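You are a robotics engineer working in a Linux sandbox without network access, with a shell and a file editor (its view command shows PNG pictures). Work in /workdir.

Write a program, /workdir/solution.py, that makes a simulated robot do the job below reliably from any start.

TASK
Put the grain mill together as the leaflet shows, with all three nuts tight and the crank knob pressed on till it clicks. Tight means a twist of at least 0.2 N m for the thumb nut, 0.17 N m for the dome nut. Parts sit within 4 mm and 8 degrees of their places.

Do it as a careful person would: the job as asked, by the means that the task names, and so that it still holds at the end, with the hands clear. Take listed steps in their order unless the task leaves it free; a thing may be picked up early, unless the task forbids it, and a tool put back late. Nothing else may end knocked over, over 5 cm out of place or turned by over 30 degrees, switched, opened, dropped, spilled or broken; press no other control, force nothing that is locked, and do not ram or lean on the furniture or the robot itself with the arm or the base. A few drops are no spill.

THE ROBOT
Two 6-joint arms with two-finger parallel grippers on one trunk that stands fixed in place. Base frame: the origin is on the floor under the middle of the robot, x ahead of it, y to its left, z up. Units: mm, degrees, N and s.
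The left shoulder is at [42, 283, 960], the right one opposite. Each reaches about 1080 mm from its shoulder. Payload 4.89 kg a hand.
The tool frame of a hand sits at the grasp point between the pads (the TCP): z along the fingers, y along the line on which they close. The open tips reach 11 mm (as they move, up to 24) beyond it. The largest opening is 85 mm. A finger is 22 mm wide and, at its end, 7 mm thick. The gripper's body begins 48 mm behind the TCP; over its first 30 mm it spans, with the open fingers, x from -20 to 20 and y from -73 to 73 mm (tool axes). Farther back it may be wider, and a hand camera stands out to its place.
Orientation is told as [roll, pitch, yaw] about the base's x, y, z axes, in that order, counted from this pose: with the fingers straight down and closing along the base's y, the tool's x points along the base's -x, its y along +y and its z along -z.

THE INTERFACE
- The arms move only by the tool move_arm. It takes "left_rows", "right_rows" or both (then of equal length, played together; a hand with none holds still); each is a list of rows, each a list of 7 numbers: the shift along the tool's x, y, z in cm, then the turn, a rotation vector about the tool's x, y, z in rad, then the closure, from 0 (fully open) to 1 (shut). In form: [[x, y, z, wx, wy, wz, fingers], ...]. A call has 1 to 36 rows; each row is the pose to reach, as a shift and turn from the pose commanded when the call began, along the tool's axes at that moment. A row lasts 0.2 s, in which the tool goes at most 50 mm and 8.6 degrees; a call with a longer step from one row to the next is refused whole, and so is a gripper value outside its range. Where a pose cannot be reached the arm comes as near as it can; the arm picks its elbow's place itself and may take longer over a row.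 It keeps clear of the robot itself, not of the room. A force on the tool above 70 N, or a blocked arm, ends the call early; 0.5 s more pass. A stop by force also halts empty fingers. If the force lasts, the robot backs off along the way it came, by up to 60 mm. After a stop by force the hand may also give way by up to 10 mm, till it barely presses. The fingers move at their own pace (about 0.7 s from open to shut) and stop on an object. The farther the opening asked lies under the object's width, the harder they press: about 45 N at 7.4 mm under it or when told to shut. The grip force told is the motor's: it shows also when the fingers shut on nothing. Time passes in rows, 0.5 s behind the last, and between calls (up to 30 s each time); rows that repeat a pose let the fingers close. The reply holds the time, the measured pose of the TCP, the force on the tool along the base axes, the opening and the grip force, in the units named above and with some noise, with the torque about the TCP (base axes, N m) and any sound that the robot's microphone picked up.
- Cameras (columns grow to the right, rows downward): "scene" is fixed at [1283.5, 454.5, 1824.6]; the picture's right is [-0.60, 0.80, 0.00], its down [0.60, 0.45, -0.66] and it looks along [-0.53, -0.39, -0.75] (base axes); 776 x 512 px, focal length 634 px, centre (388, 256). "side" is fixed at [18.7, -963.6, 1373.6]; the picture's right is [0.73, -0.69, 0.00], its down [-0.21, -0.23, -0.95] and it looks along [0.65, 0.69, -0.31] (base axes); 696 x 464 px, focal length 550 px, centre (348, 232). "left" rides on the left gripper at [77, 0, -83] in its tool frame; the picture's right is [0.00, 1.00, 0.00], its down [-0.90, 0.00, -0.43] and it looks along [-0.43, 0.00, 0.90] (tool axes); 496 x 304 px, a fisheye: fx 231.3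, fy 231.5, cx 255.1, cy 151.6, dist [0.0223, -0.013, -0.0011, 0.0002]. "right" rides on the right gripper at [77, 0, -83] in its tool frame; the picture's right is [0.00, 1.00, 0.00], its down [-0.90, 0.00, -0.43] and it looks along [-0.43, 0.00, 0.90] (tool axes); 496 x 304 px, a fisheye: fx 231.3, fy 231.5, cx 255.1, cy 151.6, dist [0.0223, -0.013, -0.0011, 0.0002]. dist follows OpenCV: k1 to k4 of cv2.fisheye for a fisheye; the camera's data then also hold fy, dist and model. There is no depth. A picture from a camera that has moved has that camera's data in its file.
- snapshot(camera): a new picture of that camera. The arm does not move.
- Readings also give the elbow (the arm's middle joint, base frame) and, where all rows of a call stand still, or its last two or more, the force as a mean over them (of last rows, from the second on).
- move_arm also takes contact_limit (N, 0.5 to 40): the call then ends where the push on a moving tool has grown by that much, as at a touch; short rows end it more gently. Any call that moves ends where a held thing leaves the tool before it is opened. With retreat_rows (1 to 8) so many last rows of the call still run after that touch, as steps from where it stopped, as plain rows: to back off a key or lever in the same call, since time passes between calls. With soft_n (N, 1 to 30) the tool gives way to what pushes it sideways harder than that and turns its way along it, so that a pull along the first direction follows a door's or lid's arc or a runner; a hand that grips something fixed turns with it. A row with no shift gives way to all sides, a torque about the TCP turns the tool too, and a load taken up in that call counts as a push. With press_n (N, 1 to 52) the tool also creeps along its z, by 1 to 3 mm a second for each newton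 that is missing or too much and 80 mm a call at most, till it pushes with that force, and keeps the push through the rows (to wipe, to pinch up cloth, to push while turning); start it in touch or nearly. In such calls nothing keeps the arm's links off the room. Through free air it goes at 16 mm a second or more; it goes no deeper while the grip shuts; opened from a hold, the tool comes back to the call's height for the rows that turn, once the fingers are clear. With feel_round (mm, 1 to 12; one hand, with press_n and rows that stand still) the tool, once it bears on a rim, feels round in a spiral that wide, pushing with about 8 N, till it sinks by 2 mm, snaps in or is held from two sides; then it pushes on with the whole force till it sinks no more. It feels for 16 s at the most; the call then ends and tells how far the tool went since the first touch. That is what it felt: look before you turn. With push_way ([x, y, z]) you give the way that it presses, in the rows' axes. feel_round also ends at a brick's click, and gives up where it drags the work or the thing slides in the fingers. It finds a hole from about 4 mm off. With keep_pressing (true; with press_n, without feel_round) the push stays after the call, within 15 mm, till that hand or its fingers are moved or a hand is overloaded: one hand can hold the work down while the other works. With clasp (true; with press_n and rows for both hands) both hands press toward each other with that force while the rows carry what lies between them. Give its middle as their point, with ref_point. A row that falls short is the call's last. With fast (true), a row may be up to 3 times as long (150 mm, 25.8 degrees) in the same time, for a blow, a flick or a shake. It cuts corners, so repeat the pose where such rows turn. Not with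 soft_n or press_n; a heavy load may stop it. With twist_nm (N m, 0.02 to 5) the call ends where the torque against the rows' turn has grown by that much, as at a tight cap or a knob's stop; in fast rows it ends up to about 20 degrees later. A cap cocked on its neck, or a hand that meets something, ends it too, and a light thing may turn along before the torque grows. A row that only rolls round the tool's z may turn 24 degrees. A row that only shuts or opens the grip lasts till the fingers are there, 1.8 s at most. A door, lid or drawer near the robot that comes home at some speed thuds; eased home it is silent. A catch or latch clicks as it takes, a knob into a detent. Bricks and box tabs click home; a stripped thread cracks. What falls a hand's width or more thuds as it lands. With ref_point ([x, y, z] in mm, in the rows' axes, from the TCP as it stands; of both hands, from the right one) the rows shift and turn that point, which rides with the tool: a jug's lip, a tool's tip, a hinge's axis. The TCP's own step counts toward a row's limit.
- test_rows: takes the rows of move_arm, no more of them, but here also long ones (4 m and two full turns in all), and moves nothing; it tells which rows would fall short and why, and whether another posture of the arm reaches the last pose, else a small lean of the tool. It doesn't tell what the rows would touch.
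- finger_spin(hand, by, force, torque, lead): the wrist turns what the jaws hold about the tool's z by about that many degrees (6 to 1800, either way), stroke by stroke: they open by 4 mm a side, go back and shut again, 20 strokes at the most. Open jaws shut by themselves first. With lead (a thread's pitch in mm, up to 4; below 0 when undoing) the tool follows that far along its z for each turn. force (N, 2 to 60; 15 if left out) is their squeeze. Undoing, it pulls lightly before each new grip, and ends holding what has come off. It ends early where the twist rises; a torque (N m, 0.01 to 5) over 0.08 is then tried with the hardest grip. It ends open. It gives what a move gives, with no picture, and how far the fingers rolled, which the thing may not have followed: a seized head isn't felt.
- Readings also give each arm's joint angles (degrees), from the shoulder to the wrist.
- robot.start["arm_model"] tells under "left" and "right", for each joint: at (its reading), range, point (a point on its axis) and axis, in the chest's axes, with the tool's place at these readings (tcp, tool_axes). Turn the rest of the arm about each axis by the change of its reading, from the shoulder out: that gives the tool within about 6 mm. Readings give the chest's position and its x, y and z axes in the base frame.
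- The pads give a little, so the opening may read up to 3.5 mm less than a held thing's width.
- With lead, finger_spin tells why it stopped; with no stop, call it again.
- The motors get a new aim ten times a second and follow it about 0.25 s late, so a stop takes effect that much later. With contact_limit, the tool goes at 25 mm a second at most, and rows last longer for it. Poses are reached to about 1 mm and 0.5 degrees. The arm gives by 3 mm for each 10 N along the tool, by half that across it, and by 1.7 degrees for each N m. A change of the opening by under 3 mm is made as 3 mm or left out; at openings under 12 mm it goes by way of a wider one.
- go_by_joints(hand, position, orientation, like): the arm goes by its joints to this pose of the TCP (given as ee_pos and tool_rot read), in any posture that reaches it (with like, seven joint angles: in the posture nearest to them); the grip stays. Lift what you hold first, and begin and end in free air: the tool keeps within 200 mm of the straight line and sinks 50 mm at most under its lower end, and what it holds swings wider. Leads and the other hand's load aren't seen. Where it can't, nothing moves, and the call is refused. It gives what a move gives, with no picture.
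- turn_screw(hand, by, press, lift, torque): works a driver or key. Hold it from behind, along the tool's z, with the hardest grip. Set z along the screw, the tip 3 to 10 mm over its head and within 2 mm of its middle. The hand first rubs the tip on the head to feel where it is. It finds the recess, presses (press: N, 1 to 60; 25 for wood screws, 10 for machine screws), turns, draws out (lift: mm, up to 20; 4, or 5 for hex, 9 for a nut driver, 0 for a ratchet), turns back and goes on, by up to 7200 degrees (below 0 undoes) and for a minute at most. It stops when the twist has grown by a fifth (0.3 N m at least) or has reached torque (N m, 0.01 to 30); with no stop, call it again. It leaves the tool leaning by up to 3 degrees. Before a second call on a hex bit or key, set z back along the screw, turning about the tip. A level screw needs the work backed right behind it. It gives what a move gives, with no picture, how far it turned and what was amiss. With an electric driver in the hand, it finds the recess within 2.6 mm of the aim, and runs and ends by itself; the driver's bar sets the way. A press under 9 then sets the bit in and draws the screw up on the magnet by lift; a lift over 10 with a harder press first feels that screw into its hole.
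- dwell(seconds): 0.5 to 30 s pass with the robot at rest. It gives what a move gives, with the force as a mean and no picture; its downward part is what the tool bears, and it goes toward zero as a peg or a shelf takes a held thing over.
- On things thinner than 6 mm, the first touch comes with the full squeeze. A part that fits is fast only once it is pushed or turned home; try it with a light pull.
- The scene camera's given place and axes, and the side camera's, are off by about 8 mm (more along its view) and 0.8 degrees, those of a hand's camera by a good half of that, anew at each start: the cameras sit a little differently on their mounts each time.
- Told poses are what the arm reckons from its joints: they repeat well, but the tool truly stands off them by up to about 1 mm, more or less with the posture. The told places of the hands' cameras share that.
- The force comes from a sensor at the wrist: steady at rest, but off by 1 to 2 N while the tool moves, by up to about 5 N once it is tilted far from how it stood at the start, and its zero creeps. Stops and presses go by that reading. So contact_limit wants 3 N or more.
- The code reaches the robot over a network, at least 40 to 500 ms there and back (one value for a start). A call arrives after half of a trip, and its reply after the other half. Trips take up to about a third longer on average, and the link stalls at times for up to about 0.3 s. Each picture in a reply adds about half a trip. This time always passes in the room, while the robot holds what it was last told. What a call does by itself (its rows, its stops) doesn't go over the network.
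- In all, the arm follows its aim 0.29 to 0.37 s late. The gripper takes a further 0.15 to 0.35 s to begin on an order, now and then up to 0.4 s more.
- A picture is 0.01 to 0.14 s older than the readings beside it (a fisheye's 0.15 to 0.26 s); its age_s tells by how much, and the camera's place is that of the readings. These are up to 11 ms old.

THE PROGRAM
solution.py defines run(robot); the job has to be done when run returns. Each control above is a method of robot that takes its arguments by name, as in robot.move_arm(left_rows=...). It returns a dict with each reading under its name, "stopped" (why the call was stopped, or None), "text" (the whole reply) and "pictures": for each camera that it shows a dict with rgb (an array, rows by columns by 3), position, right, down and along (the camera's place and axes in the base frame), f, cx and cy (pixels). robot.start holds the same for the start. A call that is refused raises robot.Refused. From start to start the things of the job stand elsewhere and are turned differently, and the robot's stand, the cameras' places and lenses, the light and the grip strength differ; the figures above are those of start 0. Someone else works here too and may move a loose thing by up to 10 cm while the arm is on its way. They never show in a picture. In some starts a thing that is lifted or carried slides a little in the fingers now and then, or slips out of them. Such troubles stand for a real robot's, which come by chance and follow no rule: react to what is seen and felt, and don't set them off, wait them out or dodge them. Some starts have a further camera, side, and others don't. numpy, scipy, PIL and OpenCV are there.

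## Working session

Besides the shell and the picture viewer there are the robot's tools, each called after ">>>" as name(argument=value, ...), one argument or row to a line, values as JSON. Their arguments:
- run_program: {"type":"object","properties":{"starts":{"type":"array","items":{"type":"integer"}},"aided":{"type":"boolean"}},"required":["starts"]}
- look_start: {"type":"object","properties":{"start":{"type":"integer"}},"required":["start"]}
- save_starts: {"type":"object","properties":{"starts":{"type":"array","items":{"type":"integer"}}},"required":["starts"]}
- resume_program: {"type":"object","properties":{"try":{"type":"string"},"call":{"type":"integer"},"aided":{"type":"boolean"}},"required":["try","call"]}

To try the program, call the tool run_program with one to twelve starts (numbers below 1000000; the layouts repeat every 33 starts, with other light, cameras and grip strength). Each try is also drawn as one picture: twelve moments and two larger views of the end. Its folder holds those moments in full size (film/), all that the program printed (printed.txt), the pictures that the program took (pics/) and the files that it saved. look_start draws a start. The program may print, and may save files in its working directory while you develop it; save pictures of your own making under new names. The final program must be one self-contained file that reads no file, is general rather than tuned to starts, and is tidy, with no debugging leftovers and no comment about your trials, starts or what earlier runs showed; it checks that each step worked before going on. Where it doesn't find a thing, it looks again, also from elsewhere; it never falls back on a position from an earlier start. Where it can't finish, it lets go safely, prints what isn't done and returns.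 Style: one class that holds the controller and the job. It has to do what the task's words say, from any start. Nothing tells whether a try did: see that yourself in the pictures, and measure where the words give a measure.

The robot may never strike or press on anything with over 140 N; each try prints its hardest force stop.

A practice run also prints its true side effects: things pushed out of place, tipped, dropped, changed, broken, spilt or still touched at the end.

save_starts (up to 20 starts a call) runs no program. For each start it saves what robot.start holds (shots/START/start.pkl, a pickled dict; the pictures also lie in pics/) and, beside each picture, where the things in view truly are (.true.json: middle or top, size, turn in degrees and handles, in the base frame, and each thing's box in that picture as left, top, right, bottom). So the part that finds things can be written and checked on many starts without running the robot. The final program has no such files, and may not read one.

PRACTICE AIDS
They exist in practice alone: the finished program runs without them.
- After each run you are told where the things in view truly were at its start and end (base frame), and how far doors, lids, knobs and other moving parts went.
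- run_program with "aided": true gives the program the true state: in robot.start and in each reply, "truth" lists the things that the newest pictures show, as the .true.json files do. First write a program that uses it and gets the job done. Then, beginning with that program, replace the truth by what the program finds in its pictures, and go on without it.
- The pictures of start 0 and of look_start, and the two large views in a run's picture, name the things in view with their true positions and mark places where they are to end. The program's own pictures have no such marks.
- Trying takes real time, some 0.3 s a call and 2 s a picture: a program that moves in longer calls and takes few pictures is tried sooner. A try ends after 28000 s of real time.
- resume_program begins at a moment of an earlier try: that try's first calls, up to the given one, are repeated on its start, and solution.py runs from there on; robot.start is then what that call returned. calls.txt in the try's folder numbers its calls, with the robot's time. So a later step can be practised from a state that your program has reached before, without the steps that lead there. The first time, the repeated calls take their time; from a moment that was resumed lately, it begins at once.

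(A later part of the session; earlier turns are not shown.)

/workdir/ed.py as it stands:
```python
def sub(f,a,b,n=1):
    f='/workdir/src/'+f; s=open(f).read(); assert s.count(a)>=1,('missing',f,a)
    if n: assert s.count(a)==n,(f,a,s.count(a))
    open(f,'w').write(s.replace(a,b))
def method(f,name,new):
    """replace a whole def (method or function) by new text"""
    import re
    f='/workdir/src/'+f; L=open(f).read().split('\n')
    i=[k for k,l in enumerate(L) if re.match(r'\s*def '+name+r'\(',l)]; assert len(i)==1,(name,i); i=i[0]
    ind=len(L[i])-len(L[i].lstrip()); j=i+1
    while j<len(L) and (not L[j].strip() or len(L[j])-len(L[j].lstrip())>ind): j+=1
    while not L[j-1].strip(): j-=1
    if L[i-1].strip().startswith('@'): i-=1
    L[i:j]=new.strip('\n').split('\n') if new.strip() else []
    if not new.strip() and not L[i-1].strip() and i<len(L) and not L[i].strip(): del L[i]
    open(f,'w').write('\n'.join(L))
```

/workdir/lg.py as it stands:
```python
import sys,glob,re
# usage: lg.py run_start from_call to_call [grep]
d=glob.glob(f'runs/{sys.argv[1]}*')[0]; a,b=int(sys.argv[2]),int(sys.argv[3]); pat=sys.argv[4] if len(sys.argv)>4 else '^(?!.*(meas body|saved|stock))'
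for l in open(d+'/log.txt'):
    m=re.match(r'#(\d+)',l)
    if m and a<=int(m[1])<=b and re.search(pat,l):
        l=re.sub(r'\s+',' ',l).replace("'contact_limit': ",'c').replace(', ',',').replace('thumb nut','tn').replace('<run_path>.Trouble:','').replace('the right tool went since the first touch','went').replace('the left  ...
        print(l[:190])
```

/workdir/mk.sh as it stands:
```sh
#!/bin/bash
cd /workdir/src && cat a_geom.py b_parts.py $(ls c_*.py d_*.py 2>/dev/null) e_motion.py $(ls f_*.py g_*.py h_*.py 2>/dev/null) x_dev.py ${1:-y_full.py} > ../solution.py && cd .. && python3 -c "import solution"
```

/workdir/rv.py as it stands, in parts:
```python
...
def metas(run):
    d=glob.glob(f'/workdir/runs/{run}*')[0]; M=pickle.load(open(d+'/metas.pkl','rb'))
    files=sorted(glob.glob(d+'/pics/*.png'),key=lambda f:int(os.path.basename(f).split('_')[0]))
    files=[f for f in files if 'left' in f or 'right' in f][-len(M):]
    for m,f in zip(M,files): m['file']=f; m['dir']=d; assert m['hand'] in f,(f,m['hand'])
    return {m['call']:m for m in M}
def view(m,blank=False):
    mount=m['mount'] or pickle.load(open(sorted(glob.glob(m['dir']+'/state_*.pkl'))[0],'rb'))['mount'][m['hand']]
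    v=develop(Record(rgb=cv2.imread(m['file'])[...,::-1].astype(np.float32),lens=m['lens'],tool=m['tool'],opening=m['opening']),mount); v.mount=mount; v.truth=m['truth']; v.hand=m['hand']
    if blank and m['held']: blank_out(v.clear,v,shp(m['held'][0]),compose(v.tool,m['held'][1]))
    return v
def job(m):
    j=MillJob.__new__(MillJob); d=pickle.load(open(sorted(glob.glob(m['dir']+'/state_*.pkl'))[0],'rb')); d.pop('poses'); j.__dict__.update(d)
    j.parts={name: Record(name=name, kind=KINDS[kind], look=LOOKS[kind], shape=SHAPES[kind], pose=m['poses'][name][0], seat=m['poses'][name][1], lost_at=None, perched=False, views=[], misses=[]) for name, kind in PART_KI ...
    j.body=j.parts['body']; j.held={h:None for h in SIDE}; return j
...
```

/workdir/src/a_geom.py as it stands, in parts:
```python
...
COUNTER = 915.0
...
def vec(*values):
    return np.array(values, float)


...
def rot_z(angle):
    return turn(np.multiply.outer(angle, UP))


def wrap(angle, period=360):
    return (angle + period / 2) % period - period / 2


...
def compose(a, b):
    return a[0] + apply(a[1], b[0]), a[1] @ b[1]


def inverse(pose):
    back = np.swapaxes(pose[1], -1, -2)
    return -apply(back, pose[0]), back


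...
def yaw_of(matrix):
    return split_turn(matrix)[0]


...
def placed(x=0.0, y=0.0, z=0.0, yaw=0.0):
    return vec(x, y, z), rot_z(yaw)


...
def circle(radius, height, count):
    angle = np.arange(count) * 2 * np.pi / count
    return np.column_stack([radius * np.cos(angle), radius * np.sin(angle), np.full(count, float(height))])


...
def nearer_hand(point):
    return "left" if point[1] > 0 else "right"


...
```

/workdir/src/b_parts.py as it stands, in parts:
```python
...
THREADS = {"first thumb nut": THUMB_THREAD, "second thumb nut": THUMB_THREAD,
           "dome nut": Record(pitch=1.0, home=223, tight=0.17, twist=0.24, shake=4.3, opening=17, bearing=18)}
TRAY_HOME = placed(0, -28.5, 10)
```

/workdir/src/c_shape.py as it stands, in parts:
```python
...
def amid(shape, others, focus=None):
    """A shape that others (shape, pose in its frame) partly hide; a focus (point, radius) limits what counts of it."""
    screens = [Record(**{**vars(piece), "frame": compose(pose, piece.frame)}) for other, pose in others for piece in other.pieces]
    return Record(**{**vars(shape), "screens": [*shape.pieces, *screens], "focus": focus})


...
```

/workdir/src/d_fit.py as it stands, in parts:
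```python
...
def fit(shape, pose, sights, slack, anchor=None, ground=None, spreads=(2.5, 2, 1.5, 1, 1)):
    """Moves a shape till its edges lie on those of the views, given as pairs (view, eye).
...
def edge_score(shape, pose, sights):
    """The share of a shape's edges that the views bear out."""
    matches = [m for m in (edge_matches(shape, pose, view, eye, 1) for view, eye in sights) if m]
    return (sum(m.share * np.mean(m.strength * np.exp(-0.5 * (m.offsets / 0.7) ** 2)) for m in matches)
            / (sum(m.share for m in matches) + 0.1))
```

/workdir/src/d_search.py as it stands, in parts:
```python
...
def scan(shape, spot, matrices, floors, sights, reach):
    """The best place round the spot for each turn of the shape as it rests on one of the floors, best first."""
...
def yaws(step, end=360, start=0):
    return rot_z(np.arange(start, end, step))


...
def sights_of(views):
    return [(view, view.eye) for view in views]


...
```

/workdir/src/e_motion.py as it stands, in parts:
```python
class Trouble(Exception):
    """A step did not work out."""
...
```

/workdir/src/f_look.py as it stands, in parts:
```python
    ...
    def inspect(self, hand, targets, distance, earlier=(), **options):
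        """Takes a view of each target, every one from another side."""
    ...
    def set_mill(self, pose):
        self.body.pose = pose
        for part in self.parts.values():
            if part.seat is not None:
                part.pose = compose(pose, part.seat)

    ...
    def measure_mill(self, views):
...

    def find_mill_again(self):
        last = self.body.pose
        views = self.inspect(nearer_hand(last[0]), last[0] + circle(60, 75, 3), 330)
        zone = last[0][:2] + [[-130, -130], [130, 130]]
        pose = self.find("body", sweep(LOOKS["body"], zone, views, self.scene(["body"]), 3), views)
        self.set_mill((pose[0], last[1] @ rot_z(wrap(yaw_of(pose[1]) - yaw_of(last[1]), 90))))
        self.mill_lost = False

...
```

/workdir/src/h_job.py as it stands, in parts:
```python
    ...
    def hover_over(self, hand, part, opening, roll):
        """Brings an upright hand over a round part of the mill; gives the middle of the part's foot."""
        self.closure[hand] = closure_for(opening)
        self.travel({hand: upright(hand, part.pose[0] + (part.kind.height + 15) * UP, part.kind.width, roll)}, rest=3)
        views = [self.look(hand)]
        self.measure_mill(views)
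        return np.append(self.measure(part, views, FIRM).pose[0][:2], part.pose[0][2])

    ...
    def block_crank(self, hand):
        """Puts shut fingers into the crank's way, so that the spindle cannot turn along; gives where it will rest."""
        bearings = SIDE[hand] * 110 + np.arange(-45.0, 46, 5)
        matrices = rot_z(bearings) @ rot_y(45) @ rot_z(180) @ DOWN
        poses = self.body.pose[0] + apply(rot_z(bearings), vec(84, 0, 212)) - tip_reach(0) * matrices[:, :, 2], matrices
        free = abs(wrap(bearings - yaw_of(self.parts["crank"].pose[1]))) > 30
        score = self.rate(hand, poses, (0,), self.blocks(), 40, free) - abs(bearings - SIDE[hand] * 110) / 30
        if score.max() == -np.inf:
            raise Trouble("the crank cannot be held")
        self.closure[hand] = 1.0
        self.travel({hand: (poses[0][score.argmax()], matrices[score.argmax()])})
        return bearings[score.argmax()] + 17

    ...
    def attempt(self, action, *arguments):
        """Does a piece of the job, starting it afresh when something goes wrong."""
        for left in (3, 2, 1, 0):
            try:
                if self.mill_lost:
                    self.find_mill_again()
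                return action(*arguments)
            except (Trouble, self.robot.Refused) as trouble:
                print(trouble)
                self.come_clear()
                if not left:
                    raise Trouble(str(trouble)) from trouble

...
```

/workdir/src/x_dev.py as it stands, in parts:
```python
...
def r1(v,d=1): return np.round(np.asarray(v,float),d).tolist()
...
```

View /workdir/v.png

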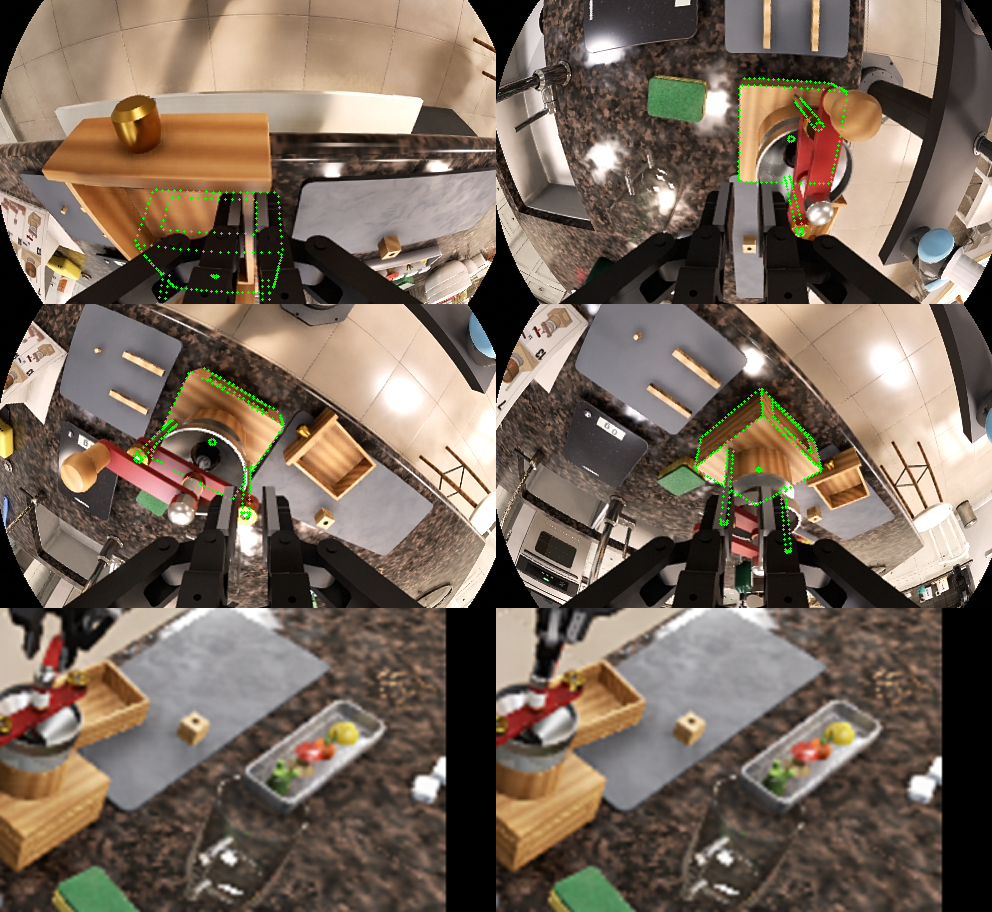

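```bash
cd /workdir && sed -n '/^def new_shape/,$p' src/c_shape.py | head -150; grep -n "^def " src/c_shape.py
```

```text
def new_shape(step, *pieces, marks=(), centre=None):
    slabs = [piece for piece in pieces if piece.profile is None]

    def buried(points):
        inside = np.zeros(len(points), bool)
        for piece in slabs:
            inside |= (seen_from(piece.frame, points) @ piece.normals.T < piece.offsets).all(-1)
        return inside

    edges, skin, paints = list(marks), [], []
    for piece in pieces:
        lines, spots = (sample_slab if piece.profile is None else sample_turned)(piece, step)
        lines, spots = lines @ piece.frame[1].T, spots @ piece.frame[1].T
        lines[:, 0] += piece.frame[0]
        spots[:, 0] += piece.frame[0]
        spots = spots[~buried(spots[:, 0] + 0.3 * spots[:, 1])]
        if piece.profile is None:
            across = 0.3 * np.cross(lines[:, 1], lines[:, 2])
            lines = lines[~(buried(lines[:, 0] + across) | buried(lines[:, 0] - across))]
        edges.append(lines)
        skin.append(spots)
        piece.rim = lines[:, 0]
        paints += [piece.paint] * len(spots)
    edges, skin = np.vstack(edges), np.vstack(skin)
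    cloud = np.vstack([edges[:, 0], skin[:, 0]])
    return Record(edges=edges, skin=skin, paints=np.array(paints), cloud=cloud, pieces=pieces, screens=pieces, focus=None,
                  centre=vec(*centre) if centre else (cloud.min(0) + cloud.max(0)) / 2, size=np.ptp(cloud, axis=0).max())


def amid(shape, others, focus=None):
    """A shape that others (shape, pose in its frame) partly hide; a focus (point, radius) limits what counts of it."""
    screens = [Record(**{**vars(piece), "frame": compose(pose, piece.frame)}) for other, pose in others for piece in other.pieces]
    return Record(**{**vars(shape), "screens": [*shape.pieces, *screens], "focus": focus})


def hidden(shape, points, eyes):
    """Which points are screened off; a row of points for each eye, all in the shape's frame."""
    covered = np.zeros(points.shape[:2], bool)
    ways = eyes[:, None] - points
    for piece in (piece for piece in shape.screens if piece.profile is None):
        height = seen_from(piece.frame, points) @ piece.normals.T - piece.offsets
        rate = ways @ piece.frame[1] @ piece.normals.T + 1e-9
        covered |= np.where(rate < 0, -height / rate, 0).max(-1) < np.where(rate > 0, -height / rate, 1).min(-1)
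    for piece in (piece for piece in shape.screens if piece.profile is not None):
        (x, y, z), (dx, dy, dz) = (np.moveaxis(a, -1, 0)[..., None]
                                   for a in (seen_from(piece.frame, points), unit(ways) @ piece.frame[1]))
        (r0, z0), (run, rise), (out, up) = (a.T for a in piece.cones)
        level = out * r0 + up * (z0 - z)
        a = out ** 2 * (dx * dx + dy * dy) - (up * dz) ** 2 + 1e-12
        b = out ** 2 * (x * dx + y * dy) + level * up * dz
        root = np.sqrt(np.maximum(b * b - a * (out ** 2 * (x * x + y * y) - level ** 2), 0))
        for far in ((-b - root) / a, (-b + root) / a):
            r, h = np.sqrt((x + far * dx) ** 2 + (y + far * dy) ** 2) - r0, z + far * dz - z0
            along = (r * run + h * rise) / (run ** 2 + rise ** 2)
            covered |= ((far > 0) & (abs(along - 0.5) <= 0.5) & (abs(r * out + h * up) < 0.02)).any(-1)
    return covered


def outline(shape, eyes):
    """Edge and silhouette points for each eye (in the shape's frame): places, directions, whether they show."""
    edges = [np.broadcast_to(shape.edges, (len(eyes),) + shape.edges.shape)]
    real = [np.ones(edges[0].shape[:2], bool)]
    for piece in (piece for piece in shape.pieces if piece.profile is not None):
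        x, y, z = seen_from(piece.frame, eyes).T[..., None]
        radius, height, out, up = piece.flanks.T
        cosine = (radius - up / out * (z - height)) / (np.hypot(x, y) + 1e-6)
        for sign in (-1, 1):
            angle = np.arctan2(y, x) + sign * np.arccos(np.clip(cosine, -1, 1))
            spokes = np.stack([np.cos(angle), np.sin(angle), 0 * angle], -1)
            flank = np.stack([radius[:, None] * spokes + np.outer(height, UP), np.outer(out, UP) - up[:, None] * spokes,
                              out[:, None] * spokes + np.outer(up, UP)], 2) @ piece.frame[1].T
            flank[:, :, 0] += piece.frame[0]
            edges.append(flank)
            real.append(abs(cosine) < 0.95)
    points, directions, outward = np.moveaxis(np.concatenate(edges, 1), 2, 0)
    shown = np.concatenate(real, 1) & (abs((unit(eyes[:, None] - points) * directions).sum(-1)) < 0.96)
    if shape.focus:
        shown &= np.linalg.norm(points - shape.focus[0], axis=-1) < shape.focus[1]
    return points, directions, shown & ~hidden(shape, points + 0.3 * outward, eyes)


def tube(paint, inner, outer, height, **options):
    return turned(paint, (inner, 0), (outer, 0), (outer, height), (inner, height), **options)


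def post(x):
    return tube("steel", 0, 4, 122, at=(x, 0, 75))


SHAPES = {
    "body": new_shape(8, slab("wood", (-75, -75, 54), (75, 75, 75)), slab("wood", (-75, -75, 0), (75, 75, 10)),
                      slab("wood", (-75, -75, 10), (-50, 75, 54)), slab("wood", (50, -75, 10), (75, 75, 54)),
                      slab("wood", (-50, 55, 10), (50, 75, 54)), post(-POST), post(POST),
                      marks=[edge_ring(4.5, 75, (0, 1), 3)]),
    "bed stone": new_shape(4, tube("grey stone", 12.7, 35, 19.8)),
    "spring": new_shape(2, tube("steel", 9, 11.6, 20, lines=[(11.6, z) for z in np.arange(2.3, 18, 2.2)])),
    "runner stone": new_shape(4, tube("pale stone", 0, 35.1, 22), marks=[edge_square(5.25, 22, 2), edge_ring(12, 22, (0, 1), 4)]),
    "spindle": new_shape(4, turned("steel", (0, 0), (5, 0), (5, 163), (3.3, 163), (3.3, 177), (0, 177))),
    "feed cone": new_shape(2, turned("black", (5, 0), (14.8, 0), (14.8, 7), (9.1, 21.8), (5, 21.8))),
    "casing": new_shape(5, tube("wood", 39.8, 50, 50)),
    "hopper": new_shape(5, turned("steel", (20, 0), (39, 0), (39, 7), (50, 7), (50, 11), (26, 11), (54, 40), (54.3, 57),
                                  (51.5, 57), (52, 42), (19.7, 8))),
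    "bridge": new_shape(4, slab("red", (-75, -12.9, 0), (75, 12.9, 10), 12.9),
                        marks=[edge_ring(r, 10, (0, 1), 2.5, (x, 0)) for x, r in ((-POST, 4.2), (0, 8), (POST, 4.2))]),
    "thumb nut": new_shape(2, turned("brass", (4, 0), (7, 0), (7, 4.3), (12.7, 4.3), (12.7, 14.7), (4, 14.7))),
    "bushing": new_shape(2, turned("copper", (5.3, 0), (7.7, 0), (7.7, 9), (11.8, 9), (11.8, 18.7), (5.3, 18.7))),
    "collar": new_shape(2, tube("white", 5, 10.1, 19.7)),
    "crank": new_shape(4, slab("red", (-11, -11, 0), (101, 11, 8), 11), tube("steel", 0, 4, 22, at=(PIN, 0, 8)),
                       marks=[edge_square(3.5, 8, 2)]),
    "dome nut": new_shape(2, turned("steel", (3, 0), (11.8, 0), (11.8, 14), (10.5, 17.3), (7, 19.8), (3, 20.8), (0, 21), (0, 12),
                                    lines=[(11.8, 13.2)])),
    "knob": new_shape(2.5, turned("wood", (4, 0), (10.5, 0), (10.5, 24), (14, 28), (15, 34), (14.5, 40), (11, 47), (0, 47),
                                  (0, 22), (4, 22))),
    "tray": new_shape(7, slab("wood", (-55.5, -56.5, 0), (55.5, -47.5, 46)), slab("wood", (-48, -47.5, 0), (48, 76.8, 4)),
                      slab("wood", (-48, -47.5, 4), (-43, 76.8, 40)), slab("wood", (43, -47.5, 4), (48, 76.8, 40)),
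                      slab("wood", (-43, 71.2, 4), (43, 76.8, 40)), slab("wood", (-43, -47.5, 4), (43, -42, 40)),
                      tube("brass", 0, 8, 20, at=(0, -56.5, 23), tip=(90, 0, 0))),
    "small board": new_shape(12, slab("felt", (-100, -115, 0), (100, 115, 8), 12)),
    "long board": new_shape(14, slab("felt", (-100, -230, 0), (100, 230, 8), 12), slab("wood", (45, -70, 8), (75, -40, 38))),
    "scale": new_shape(10, slab("black", (0, -82, 3), (215, 82, 18), 15), slab("white", (10, -30, 18), (35, 30, 18.5)),
                       centre=(30, 0, 18)),
    "sponge": new_shape(6, slab("brass", (-47, -32, 0), (47, 32, 24), 8), slab("green", (-47, -32, 24), (47, 32, 32), 8)),
    "leaflet": new_shape(14, slab("white", (3, -428, 2), (314, 0, 3), lean=-57), centre=(15, -20, 30)),
}
10:def turned(paint, *profile, at=(0, 0, 0), tip=(0, 0, 0), lines=()):
15:def slab(paint, low, high, corner=0.0, lean=0.0):
29:def spaced(start, end, step):
34:def edge_line(start, end, outward, step):
39:def edge_ring(radius, height, outward, step, at=(0, 0)):
44:def edge_square(half, height, step):
49:def sample_turned(piece, step):
65:def sample_slab(piece, step):
80:def new_shape(step, *pieces, marks=(), centre=None):
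109:def amid(shape, others, focus=None):
115:def hidden(shape, points, eyes):
138:def outline(shape, eyes):
161:def tube(paint, inner, outer, height, **options):
165:def post(x):
```

```bash
cd /workdir && export OMP_NUM_THREADS=1 && python - <<'E'
from ed import *
method('f_look.py','measure','''    def in_mill(self, part, focus=None):
        """A part's shape with the rest of the mill round it."""
        return amid(part.shape, [(other.shape, compose(inverse(part.pose), other.pose)) for other in self.parts.values()
                                 if other is not part and (other is self.body or other.seat is not None)], focus)

    def measure(self, part, views, slack, focus=None, spread=3, start=None):
        """Fits a part of the mill among the others; gives its pose and how well it shows there."""
        start = start or part.pose
        shape, sights = self.in_mill(part if part is self.body else Record(**{**vars(part), "pose": start}), focus), sights_of(views)
        pose = fit(shape, start, sights, slack, spreads=(spread, 2.5, 2, 1.5, 1, 1))
        return Record(pose=pose, score=edge_score(shape, pose, sights))
''')
sub('f_look.py','''    def in_mill(self, part, focus=None):
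        """A part's shape with the rest of the mill round it."""
        return amid(part.shape, [(other.shape, compose(inverse(part.pose), other.pose)) for other in self.parts.values()
''','''    def in_mill(self, part, pose, focus=None):
        """The shape of a part at a pose, with the rest of the mill round it."""
        return amid(part.shape, [(other.shape, compose(inverse(pose), other.pose)) for other in self.parts.values()
''')
sub('f_look.py','self.in_mill(part if part is self.body else Record(**{**vars(part), "pose": start}), focus)','self.in_mill(part, part.pose if part is self.body else start, focus)')
method('f_look.py','measure_mill','''    def measure_mill(self, views, shifts=((0, 0),), reach=18, spin=10):
        """Fits the mill where it was; where that is not borne out, scans for it so far round places shifted so."""
        def best_of(starts):
            return max((self.measure(self.body, views, (4, 4, 0.02, 0.01, 0.01, 3), None, spread, start)
                        for start in starts for spread in (3, 6)), key=lambda found: found.score)

        last = placed(*self.body.pose[0][:2], COUNTER, yaw_of(self.body.pose[1]))
        found = best_of([last])
        if views and found.score < 0.55:
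            shape, turns = self.in_mill(self.body, self.body.pose), last[1] @ yaws(5, spin + 1, -spin)
            hits = [hit for shift in shifts
                    for hit in scan(shape, last[0] + (*shift, 0), turns, [COUNTER], sights_of(views), reach)[:3]]
            other = best_of([pose for _, pose in sorted(hits, key=lambda hit: -hit[0])[:4]])
            found = other if other.score > 1.15 * found.score else found
        self.mill_lost = found.score < 0.3
        if self.mill_lost:
            raise Trouble("the mill is not where it was")
        self.set_mill(found.pose)
''')
method('f_look.py','find_mill_again','''    def find_mill_again(self):
        last = self.body.pose[0]
        views = self.inspect(nearer_hand(last), last + circle(60, 75, 3), 330)
        self.measure_mill(views, list(product((-80, 0, 80), repeat=2)), 42, 40)
''')
sub('h_job.py','vec(84, 0, 212)','vec(86, 0, 203)')
sub('b_parts.py','twist=0.24, shake=4.3, opening=17, bearing=18','twist=0.22, shake=4, opening=0, bearing=21')
E
./mk.sh && python - <<'E'
from rv import *
import time
def test(run,ks,offs,wide=False):
    M=metas(run)
    vs=[view(M[k],True) for k in ks]; t=[M[k]['truth']['body'] for k in ks if 'body' in M[k]['truth']][-1]
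    for off in offs:
        j=job(M[ks[-1]]); j.set_mill((j.body.pose[0]+(*off[:2],0),j.body.pose[1]@rot_z(off[2]))); t0=time.time()
        try:
            j.measure_mill(vs,*((list(product((-80,0,80),repeat=2)),42,40) if wide else ()))
            print(run,ks,off,r1(j.body.pose[0][:2]-t['centre'][:2]),round(wrap(yaw_of(j.body.pose[1])-t['yaw']),1),f'{time.time()-t0:.1f}s')
        except Trouble as e: print(run,ks,off,e,f'{time.time()-t0:.1f}s')
test('032',[656,658,660],[(0,0,0),(70,60,20),(-90,20,-30)],True)
test('032',[637,639],[(6,5,3),(-10,12,-7)])
test('032',[629],[(6,5,3),(-10,12,-7)])
test('032',[610],[(6,5,3),(-10,12,-7)])
E
grep -n "not where\|meas body" runs/029_start29/log.txt | grep -B2 "not where" | cut -c1-150;  grep -n "not where\|meas body" runs/029_start20/log.txt | grep -B2 "not where" | cut -c1-150
```

```text
032 [656, 658, 660] (0, 0, 0) [-0.2, 0.3] -0.2 0.3s
032 [656, 658, 660] (70, 60, 20) [-0.2, 0.3] -0.2 4.6s
032 [656, 658, 660] (-90, 20, -30) [-0.2, 0.3] -0.2 4.5s
032 [637, 639] (6, 5, 3) [-0.2, 0.4] -0.3 0.2s
032 [637, 639] (-10, 12, -7) [-0.2, 0.4] -0.3 0.7s
032 [629] (6, 5, 3) [0.0, 0.4] -0.4 0.1s
032 [629] (-10, 12, -7) [0.0, 0.4] -0.4 0.4s
032 [610] (6, 5, 3) [0.1, 0.7] -0.3 0.1s
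032 [610] (-10, 12, -7) [0.1, 0.7] -0.3 0.4s
50:#77 t225   meas body  2 0.73 [0.1, 0.0, 0.0] [-0.0, 0.0, 0.0] err [-0.2, -0.1, 0.5] tilt 0/0 yaw -90/-90
58:#89 t257   meas body  2 0.23 [-0.8, -2.0, -0.0] [0.0, 0.0, -2.2] err [-0.3, -5.3, 0.5] tilt 0/0 yaw -92/-93
59:#89 t257 !!!! CLEAR <run_path>.Trouble: the mill is not where it was
61:#107 t305   meas body  2 0.24 [-2.1, -0.4, -94.8] [0.0, 0.0, -2.4] err [-12.3, -2.5, 0.5] tilt 0/0 yaw -96/-93
62:#107 t305 !!!! CLEAR <run_path>.Trouble: the mill is not where it was
176:#243 t697   meas body focus 2 0.00 [0.0, 0.0, 0.0] [0.0, 0.0, 0.0] err [0.3, 0.3, 0.5] tilt 0/0 yaw -91/89
189:#266 t776   meas body  1 0.00 [-0.0, -0.0, -0.0] [-0.0, 0.0, -0.0] err [0.3, -0.7, 0.5] tilt 0/0 yaw -91/89
190:#266 t776 !!!! CLEAR <run_path>.Trouble: the mill is not where it was
```

```bash
cd /workdir && export OMP_NUM_THREADS=1 && python lg.py 029_start20 160 270 '.' | grep -v "meas body  " | cut -c1-150 | head -60; python - <<'E'
from rv import *
M=metas('029_start20')
for k,m in M.items():
    if 95<k<230:
        T=m['truth']; b=T.get('body')
        if b: print(k,m['held'] and m['held'][0],*[(n[:4],r1(vec(*T[n]['centre'])[:2]-b['centre'][:2],0),T[n]['tilt']) for n in ('runner stone','spindle','feed cone','casing','hopper') if n in T and T[n]['centre'][2]>995 and abs(T[n]['centre'][1]-b['centre'][1])<30],b['centre'][:2])
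E
```

```text
#161 t447 confirm casing True 2 0.62 err [0.4,0.3,-0.0] tilt 0/0 yaw 0/6 
#163 t450 plan plan_step left -8.2 cost 2.0 play 14 tilt 30 drop 2.5 err [0.5,0.4,0.3] tilt 0/0 yaw 0/6 
#164 t454 l {c8} [-360.8,75.0,76.4] F [-0.1,1.1,1.4] Mz -0.09 op 24.1 0.0 q 3 
#168 t463 gauge [-0.1,-0.2,0.2] [-0.6,-0.3,0.3] 0.56 err [0.2,-0.0,0.7] tilt 1/1 yaw -30/-37 
#168 t463 meas body 1 0.66 [-0.2,0.4,-0.0] [-0.0,-0.0,-0.3] err [0.7,0.2,0.5] tilt 0/0 yaw -91/89 
#168 t463 meas body focus 1 0.70 [0.1,0.0,-0.0] [-0.0,-0.0,0.0] err [0.7,0.1,0.5] tilt 0/0 yaw -91/89 
#170 t466 gauge [-0.1,-0.2,0.2] [-0.5,-0.3,0.3] 0.55 err [0.5,0.6,0.5] tilt 0/0 yaw -30/-37 
#170 t466 meas body 2 0.72 [0.1,-0.0,0.0] [0.0,-0.0,0.1] err [0.6,0.1,0.5] tilt 0/0 yaw -91/89 
#170 t466 meas body focus 2 0.77 [0.1,0.0,0.0] [-0.0,-0.0,0.0] err [0.7,0.1,0.5] tilt 0/0 yaw -91/89 
#171 t475 l {c5} [-0.4,0.0,90.9] F [-0.4,0.6,0.4] Mz -0.06 op 10.1 26.0 q -4 
#172 t478 l {c5} [-0.1,-0.1,75.5] F [-1.7,-0.1,3.7] Mz -0.05 op 10.1 26.4 q -4 
#177 t489 meas body 2 0.67 [-0.2,-0.8,0.0] [-0.0,0.0,0.2] err [-0.1,0.3,0.5] tilt 0/0 yaw -90/89 
#177 t489 meas casing 2 0.64 [0.9,0.8,-0.9] [0.4,0.2,-0.0] err [0.1,0.4,-0.9] tilt 0/0 yaw -30/-36 
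#177 t489 saved 9 at call 177 
#177 t489 == 9 mount_part hopper cpu 95 
#181 t498 confirm hopper True 2 0.53 err [-0.2,-0.7,0.7] tilt 0/0 yaw 0/-91 
#183 t502 plan plan_step left -2.7 cost 2.0 play 12 tilt 30 drop 0 err [-0.1,-0.4,1.0] tilt 0/0 yaw -0/-91 
#184 t506 l {c8} [-480.3,54.8,82.5] F [-0.5,1.1,1.3] Mz -0.11 op 16.6 0.1 q 2 
#188 t515 gauge SLID [0.7,-0.2,2.9] [0.1,0.5,-0.1] 0.49 err [1.9,0.4,-1.4] tilt 1/1 yaw -30/-142 
#188 t515 meas body 1 0.61 [0.2,0.8,-0.0] [0.0,0.0,-0.3] err [0.7,0.1,0.5] tilt 0/0 yaw -91/89 
#188 t515 meas casing focus 1 0.56 [0.2,-0.0,0.0] [0.0,-0.0,0.0] err [-0.1,-0.0,0.0] tilt 0/0 yaw -31/-36 
#190 t519 gauge [-0.0,-0.1,0.1] [0.1,-0.0,-0.1] 0.53 err [1.7,1.0,-0.7] tilt 0/1 yaw -30/-143 
#190 t519 meas body 2 0.71 [0.1,-0.0,0.0] [0.0,-0.0,0.1] err [0.6,0.0,0.5] tilt 0/0 yaw -91/89 
#190 t519 meas casing focus 2 0.62 [0.3,0.2,-0.0] [-0.0,0.0,-0.0] err [0.0,0.0,-0.0] tilt 0/0 yaw -30/-36 
#191 t528 l {c5} [-0.0,0.8,119.7] F [-0.5,0.2,0.2] Mz 0.03 op 4.3 23.1 q -4 
#192 t530 l {c5} [0.2,1.1,116.3] F [0.2,0.1,1.4] Mz -0.07 op 4.3 23.8 q -4 STOP 7 (left) 
#197 t539 meas body 2 0.65 [0.0,-1.1,-0.0] [-0.0,0.0,0.0] err [-0.5,0.0,0.5] tilt 0/0 yaw -91/89 
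#197 t539 meas hopper 2 0.67 [0.1,-0.2,0.1] [-0.2,0.4,0.0] err [-0.2,-0.2,0.6] tilt 0/0 yaw -30/-142 
#197 t539 saved 10 at call 197 
#197 t539 == 10 mount_part bridge cpu 98 
#202 t551 confirm bridge True 2 0.54 err [-0.1,-0.7,0.1] tilt 0/0 yaw -0/0 
#204 t555 plan plan_step right -8.2 cost 1.0 play 14 tilt 15 drop 0 err [0.1,-0.4,0.2] tilt 0/0 yaw 0/0 
#205 t559 r {c8} [141.3,35.6,46.4] F [0.9,-0.1,-0.3] Mz 0.0 op 38.9 0.0 q 13 
#209 t568 gauge [0.1,-0.1,0.0] [-0.1,0.1,-0.3] 0.50 err [0.3,-0.0,0.2] tilt 0/1 yaw 90/-90 
#209 t568 meas body 1 0.71 [0.5,0.5,0.0] [0.0,0.0,0.1] err [0.1,-0.5,0.5] tilt 0/0 yaw -90/89 
#209 t568 meas body focus 1 0.00 [0.0,0.0,0.0] [0.0,0.0,0.0] err [0.1,-0.5,0.5] tilt 0/0 yaw -90/89 
#211 t571 gauge [0.0,-0.0,0.0] [0.1,0.1,-0.4] 0.47 err [0.0,-0.1,0.6] tilt 0/1 yaw 90/-91 
#211 t571 meas body 2 0.76 [-0.2,0.0,0.0] [-0.0,-0.0,-0.1] err [0.1,-0.3,0.5] tilt 0/0 yaw -90/89 
#211 t571 meas body focus 2 0.00 [0.0,0.0,0.0] [0.0,0.0,0.0] err [0.1,-0.3,0.5] tilt 0/0 yaw -90/89 
#212 t575 r {c5} [-0.2,-0.5,234.5] F [-0.2,-0.3,-1.1] Mz -0.02 op 25.9 25.6 q 111 STOP 9 (right) 
#213 t578 r {'press_n': 2.4} [-0.3,0.0,234.0] F [-0.4,0.1,0.7] Mz 0.0 op 25.9 26.1 q 111 
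#214 t584 r {'press_n': 2.4} [0.2,-0.4,234.0] F [-0.1,0.1,0.7] Mz -0.01 op 25.9 25.9 q 111 
#215 t590 r {'press_n': 2.4} [-0.4,-0.4,234.0] F [-0.1,-0.2,0.3] Mz -0.02 op 25.9 26.1 q 111 
#216 t598 r {'press_n': 2.4} [-0.5,-0.1,234.0] F [0.1,-0.2,2.8] Mz -0.02 op 25.9 25.5 q 111 
#217 t601 r {c5} [-0.3,-0.3,215.7] F [0.0,0.2,3.0] Mz -0.01 op 25.9 26.1 q 111 STOP 9 (right) 
#218 t604 r {'press_n': 2.4} [0.1,-0.3,215.7] F [-0.5,-0.4,2.6] Mz -0.05 op 25.9 26.1 q 111 
#219 t610 r {'press_n': 2.4} [-0.2,0.1,215.6] F [0.0,-0.3,2.5] Mz -0.02 op 25.9 25.4 q 111 
#220 t616 r {'press_n': 2.4} [-0.2,-0.1,214.7] F [-0.7,-0.9,2.7] Mz -0.05 op 25.9 25.6 q 111 
#221 t624 r {'press_n': 2.4} [-1.0,-0.3,215.6] F [0.0,-0.1,3.0] Mz -0.03 op 25.9 25.4 q 111 
#222 t626 r {c5} [-1.2,-0.6,215.7] F [0.1,-0.6,1.4] Mz -0.01 op 25.9 26.3 q 111 STOP 3 (right) 
#225 t631 gauge SLID [5.4,0.0,-11.6] [0.1,21.7,-0.2] 0.37 err [0.6,4.1,-2.4] tilt 22/27 yaw 89/-91 
#225 t631 meas body 1 0.68 [-0.1,-0.1,-0.0] [0.0,0.0,-0.0] err [0.0,-0.3,0.5] tilt 0/0 yaw -90/89 
#225 t631 meas body focus 1 0.00 [0.0,0.0,0.0] [0.0,0.0,0.0] err [0.0,-0.3,0.5] tilt 0/0 yaw -90/89 
#227 t634 gauge [0.1,0.0,-0.0] [0.1,-0.1,0.0] 0.34 err [0.0,2.9,-3.6] tilt 0/5 yaw 89/-91 
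#227 t634 meas body 2 0.76 [-0.0,0.1,0.0] [0.0,0.0,-0.1] err [0.1,-0.2,0.5] tilt 0/0 yaw -91/89 
#227 t634 meas body focus 2 0.00 [0.0,0.0,0.0] [0.0,0.0,0.0] err [0.1,-0.2,0.5] tilt 0/0 yaw -91/89 
#228 t638 r {c5} [-0.5,0.4,230.3] F [0.8,-0.5,0.1] Mz 0.0 op 25.9 25.6 q 118 STOP 9 (right) 
#229 t642 r {'press_n': 2.4} [-0.2,0.0,230.2] F [0.5,-0.8,2.4] Mz -0.01 op 25.9 25.6 q 118 
#230 t647 r {'press_n': 2.4} [-0.1,0.4,230.3] F [0.9,-0.8,2.2] Mz 0.0 op 25.9 25.3 q 118 
#231 t653 r {'press_n': 2.4} [-0.3,0.3,230.1] F [0.9,-0.7,1.8] Mz 0.0 op 25.9 26.0 q 118 
98 None [650.0, 29.0]
100 None [650.0, 29.0]
102 None [650.0, 29.0]
107 runner stone ('runn', [-1.0, 1.0], 16) [650.0, 29.0]
109 runner stone ('runn', [0.0, 1.0], 1) [650.0, 29.0]
114 None ('runn', [0.0, 0.0], 0) [650.0, 29.0]
116 None ('runn', [0.0, 0.0], 0) [650.0, 29.0]
118 None ('runn', [0.0, 0.0], 0) [650.0, 29.0]
120 None ('runn', [0.0, 0.0], 0) [650.0, 29.0]
122 None ('runn', [0.0, 0.0], 0) [650.0, 29.0]
127 spindle ('runn', [0.0, 0.0], 0) ('spin', [16.0, -21.0], 0) [650.0, 29.0]
129 spindle ('runn', [0.0, 0.0], 0) ('spin', [0.0, 0.0], 1) [650.0, 29.0]
133 None ('runn', [0.0, 0.0], 0) ('spin', [0.0, 0.0], 0) [650.0, 29.0]
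135 None ('runn', [0.0, 0.0], 0) ('spin', [0.0, 0.0], 0) [650.0, 29.0]
138 None ('runn', [0.0, 0.0], 0) ('spin', [0.0, 0.0], 0) [650.0, 29.0]
140 None ('runn', [0.0, 0.0], 0) ('spin', [0.0, 0.0], 0) [650.0, 29.0]
142 None ('runn', [0.0, 0.0], 0) ('spin', [0.0, 0.0], 0) [650.0, 29.0]
147 feed cone ('runn', [0.0, 0.0], 0) ('spin', [0.0, 0.0], 0) ('feed', [-36.0, 4.0], 0) [650.0, 29.0]
149 feed cone ('runn', [0.0, 0.0], 0) ('spin', [0.0, 0.0], 0) ('feed', [0.0, 0.0], 0) [650.0, 29.0]
154 None ('runn', [0.0, 0.0], 0) ('spin', [0.0, 0.0], 0) ('feed', [1.0, 0.0], 0) [650.0, 29.0]
156 None ('runn', [0.0, 0.0], 0) ('spin', [0.0, 0.0], 0) ('feed', [1.0, 0.0], 0) [650.0, 29.0]
159 None ('runn', [0.0, 0.0], 0) ('spin', [0.0, 0.0], 0) ('feed', [1.0, 0.0], 0) [650.0, 29.0]
161 None ('runn', [0.0, 0.0], 0) ('spin', [0.0, 0.0], 0) ('feed', [1.0, 0.0], 0) [650.0, 29.0]
163 None ('runn', [0.0, 0.0], 0) ('spin', [0.0, 0.0], 0) ('feed', [1.0, 0.0], 0) [650.0, 29.0]
168 casing ('runn', [0.0, 0.0], 0) ('spin', [0.0, 0.0], 0) ('feed', [1.0, 0.0], 0) [650.0, 29.0]
170 casing ('runn', [0.0, 0.0], 0) ('spin', [0.0, 0.0], 0) ('feed', [1.0, 0.0], 0) ('casi', [1.0, 0.0], 0) [650.0, 29.0]
175 None ('runn', [2.0, 3.0], 0) ('spin', [5.0, 5.0], 5) ('feed', [3.0, 4.0], 1) ('casi', [1.0, 0.0], 0) [650.0, 29.0]
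177 None ('runn', [2.0, 3.0], 0) ('spin', [5.0, 5.0], 5) ('feed', [3.0, 4.0], 1) ('casi', [1.0, 0.0], 0) [650.0, 29.0]
179 None ('runn', [2.0, 3.0], 0) ('spin', [5.0, 5.0], 5) ('feed', [3.0, 4.0], 1) ('casi', [1.0, 0.0], 0) [650.0, 29.0]
181 None ('runn', [2.0, 3.0], 0) ('spin', [5.0, 5.0], 5) ('feed', [3.0, 4.0], 1) ('casi', [1.0, 0.0], 0) [650.0, 29.0]
183 None ('runn', [2.0, 3.0], 0) ('spin', [5.0, 5.0], 5) ('feed', [3.0, 4.0], 1) ('casi', [1.0, 0.0], 0) [650.0, 29.0]
188 hopper ('runn', [2.0, 3.0], 0) ('spin', [5.0, 5.0], 5) ('feed', [3.0, 4.0], 1) ('casi', [1.0, 0.0], 0) [650.0, 29.0]
190 hopper ('runn', [2.0, 3.0], 0) ('spin', [5.0, 5.0], 5) ('feed', [3.0, 4.0], 1) ('casi', [1.0, 0.0], 0) ('hopp', [0.0, -1.0], 1) [650.0, 29.0]
195 None ('runn', [2.0, 3.0], 0) ('spin', [4.0, 5.0], 5) ('feed', [3.0, 4.0], 2) ('casi', [1.0, 0.0], 0) ('hopp', [0.0, 0.0], 0) [650.0, 29.0]
197 None ('runn', [2.0, 3.0], 0) ('spin', [4.0, 5.0], 5) ('feed', [3.0, 4.0], 2) ('casi', [1.0, 0.0], 0) ('hopp', [0.0, 0.0], 0) [650.0, 29.0]
200 None ('runn', [2.0, 3.0], 0) ('spin', [4.0, 5.0], 5) ('feed', [3.0, 4.0], 2) ('casi', [1.0, 0.0], 0) ('hopp', [0.0, 0.0], 0) [650.0, 29.0]
202 None ('runn', [2.0, 3.0], 0) ('spin', [4.0, 5.0], 5) ('feed', [3.0, 4.0], 2) ('casi', [1.0, 0.0], 0) ('hopp', [0.0, 0.0], 0) [650.0, 29.0]
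204 None ('runn', [2.0, 3.0], 0) ('spin', [4.0, 5.0], 5) ('feed', [3.0, 4.0], 2) ('casi', [1.0, 0.0], 0) ('hopp', [0.0, 0.0], 0) [650.0, 29.0]
209 bridge ('runn', [2.0, 3.0], 0) ('spin', [4.0, 5.0], 5) ('feed', [3.0, 4.0], 2) ('casi', [1.0, 0.0], 0) ('hopp', [0.0, 0.0], 0) [650.0, 29.0]
211 bridge ('runn', [2.0, 3.0], 0) ('spin', [4.0, 5.0], 5) ('feed', [3.0, 4.0], 2) ('casi', [1.0, 0.0], 0) ('hopp', [0.0, 0.0], 0) [650.0, 29.0]
225 bridge ('runn', [1.0, 2.0], 0) ('spin', [3.0, 4.0], 3) ('feed', [2.0, 3.0], 0) ('casi', [1.0, 0.0], 0) ('hopp', [0.0, 0.0], 0) [650.0, 29.0]
227 bridge ('runn', [1.0, 2.0], 0) ('spin', [3.0, 4.0], 3) ('feed', [2.0, 3.0], 0) ('casi', [1.0, 0.0], 0) ('hopp', [0.0, 0.0], 0) [650.0, 29.0]
```

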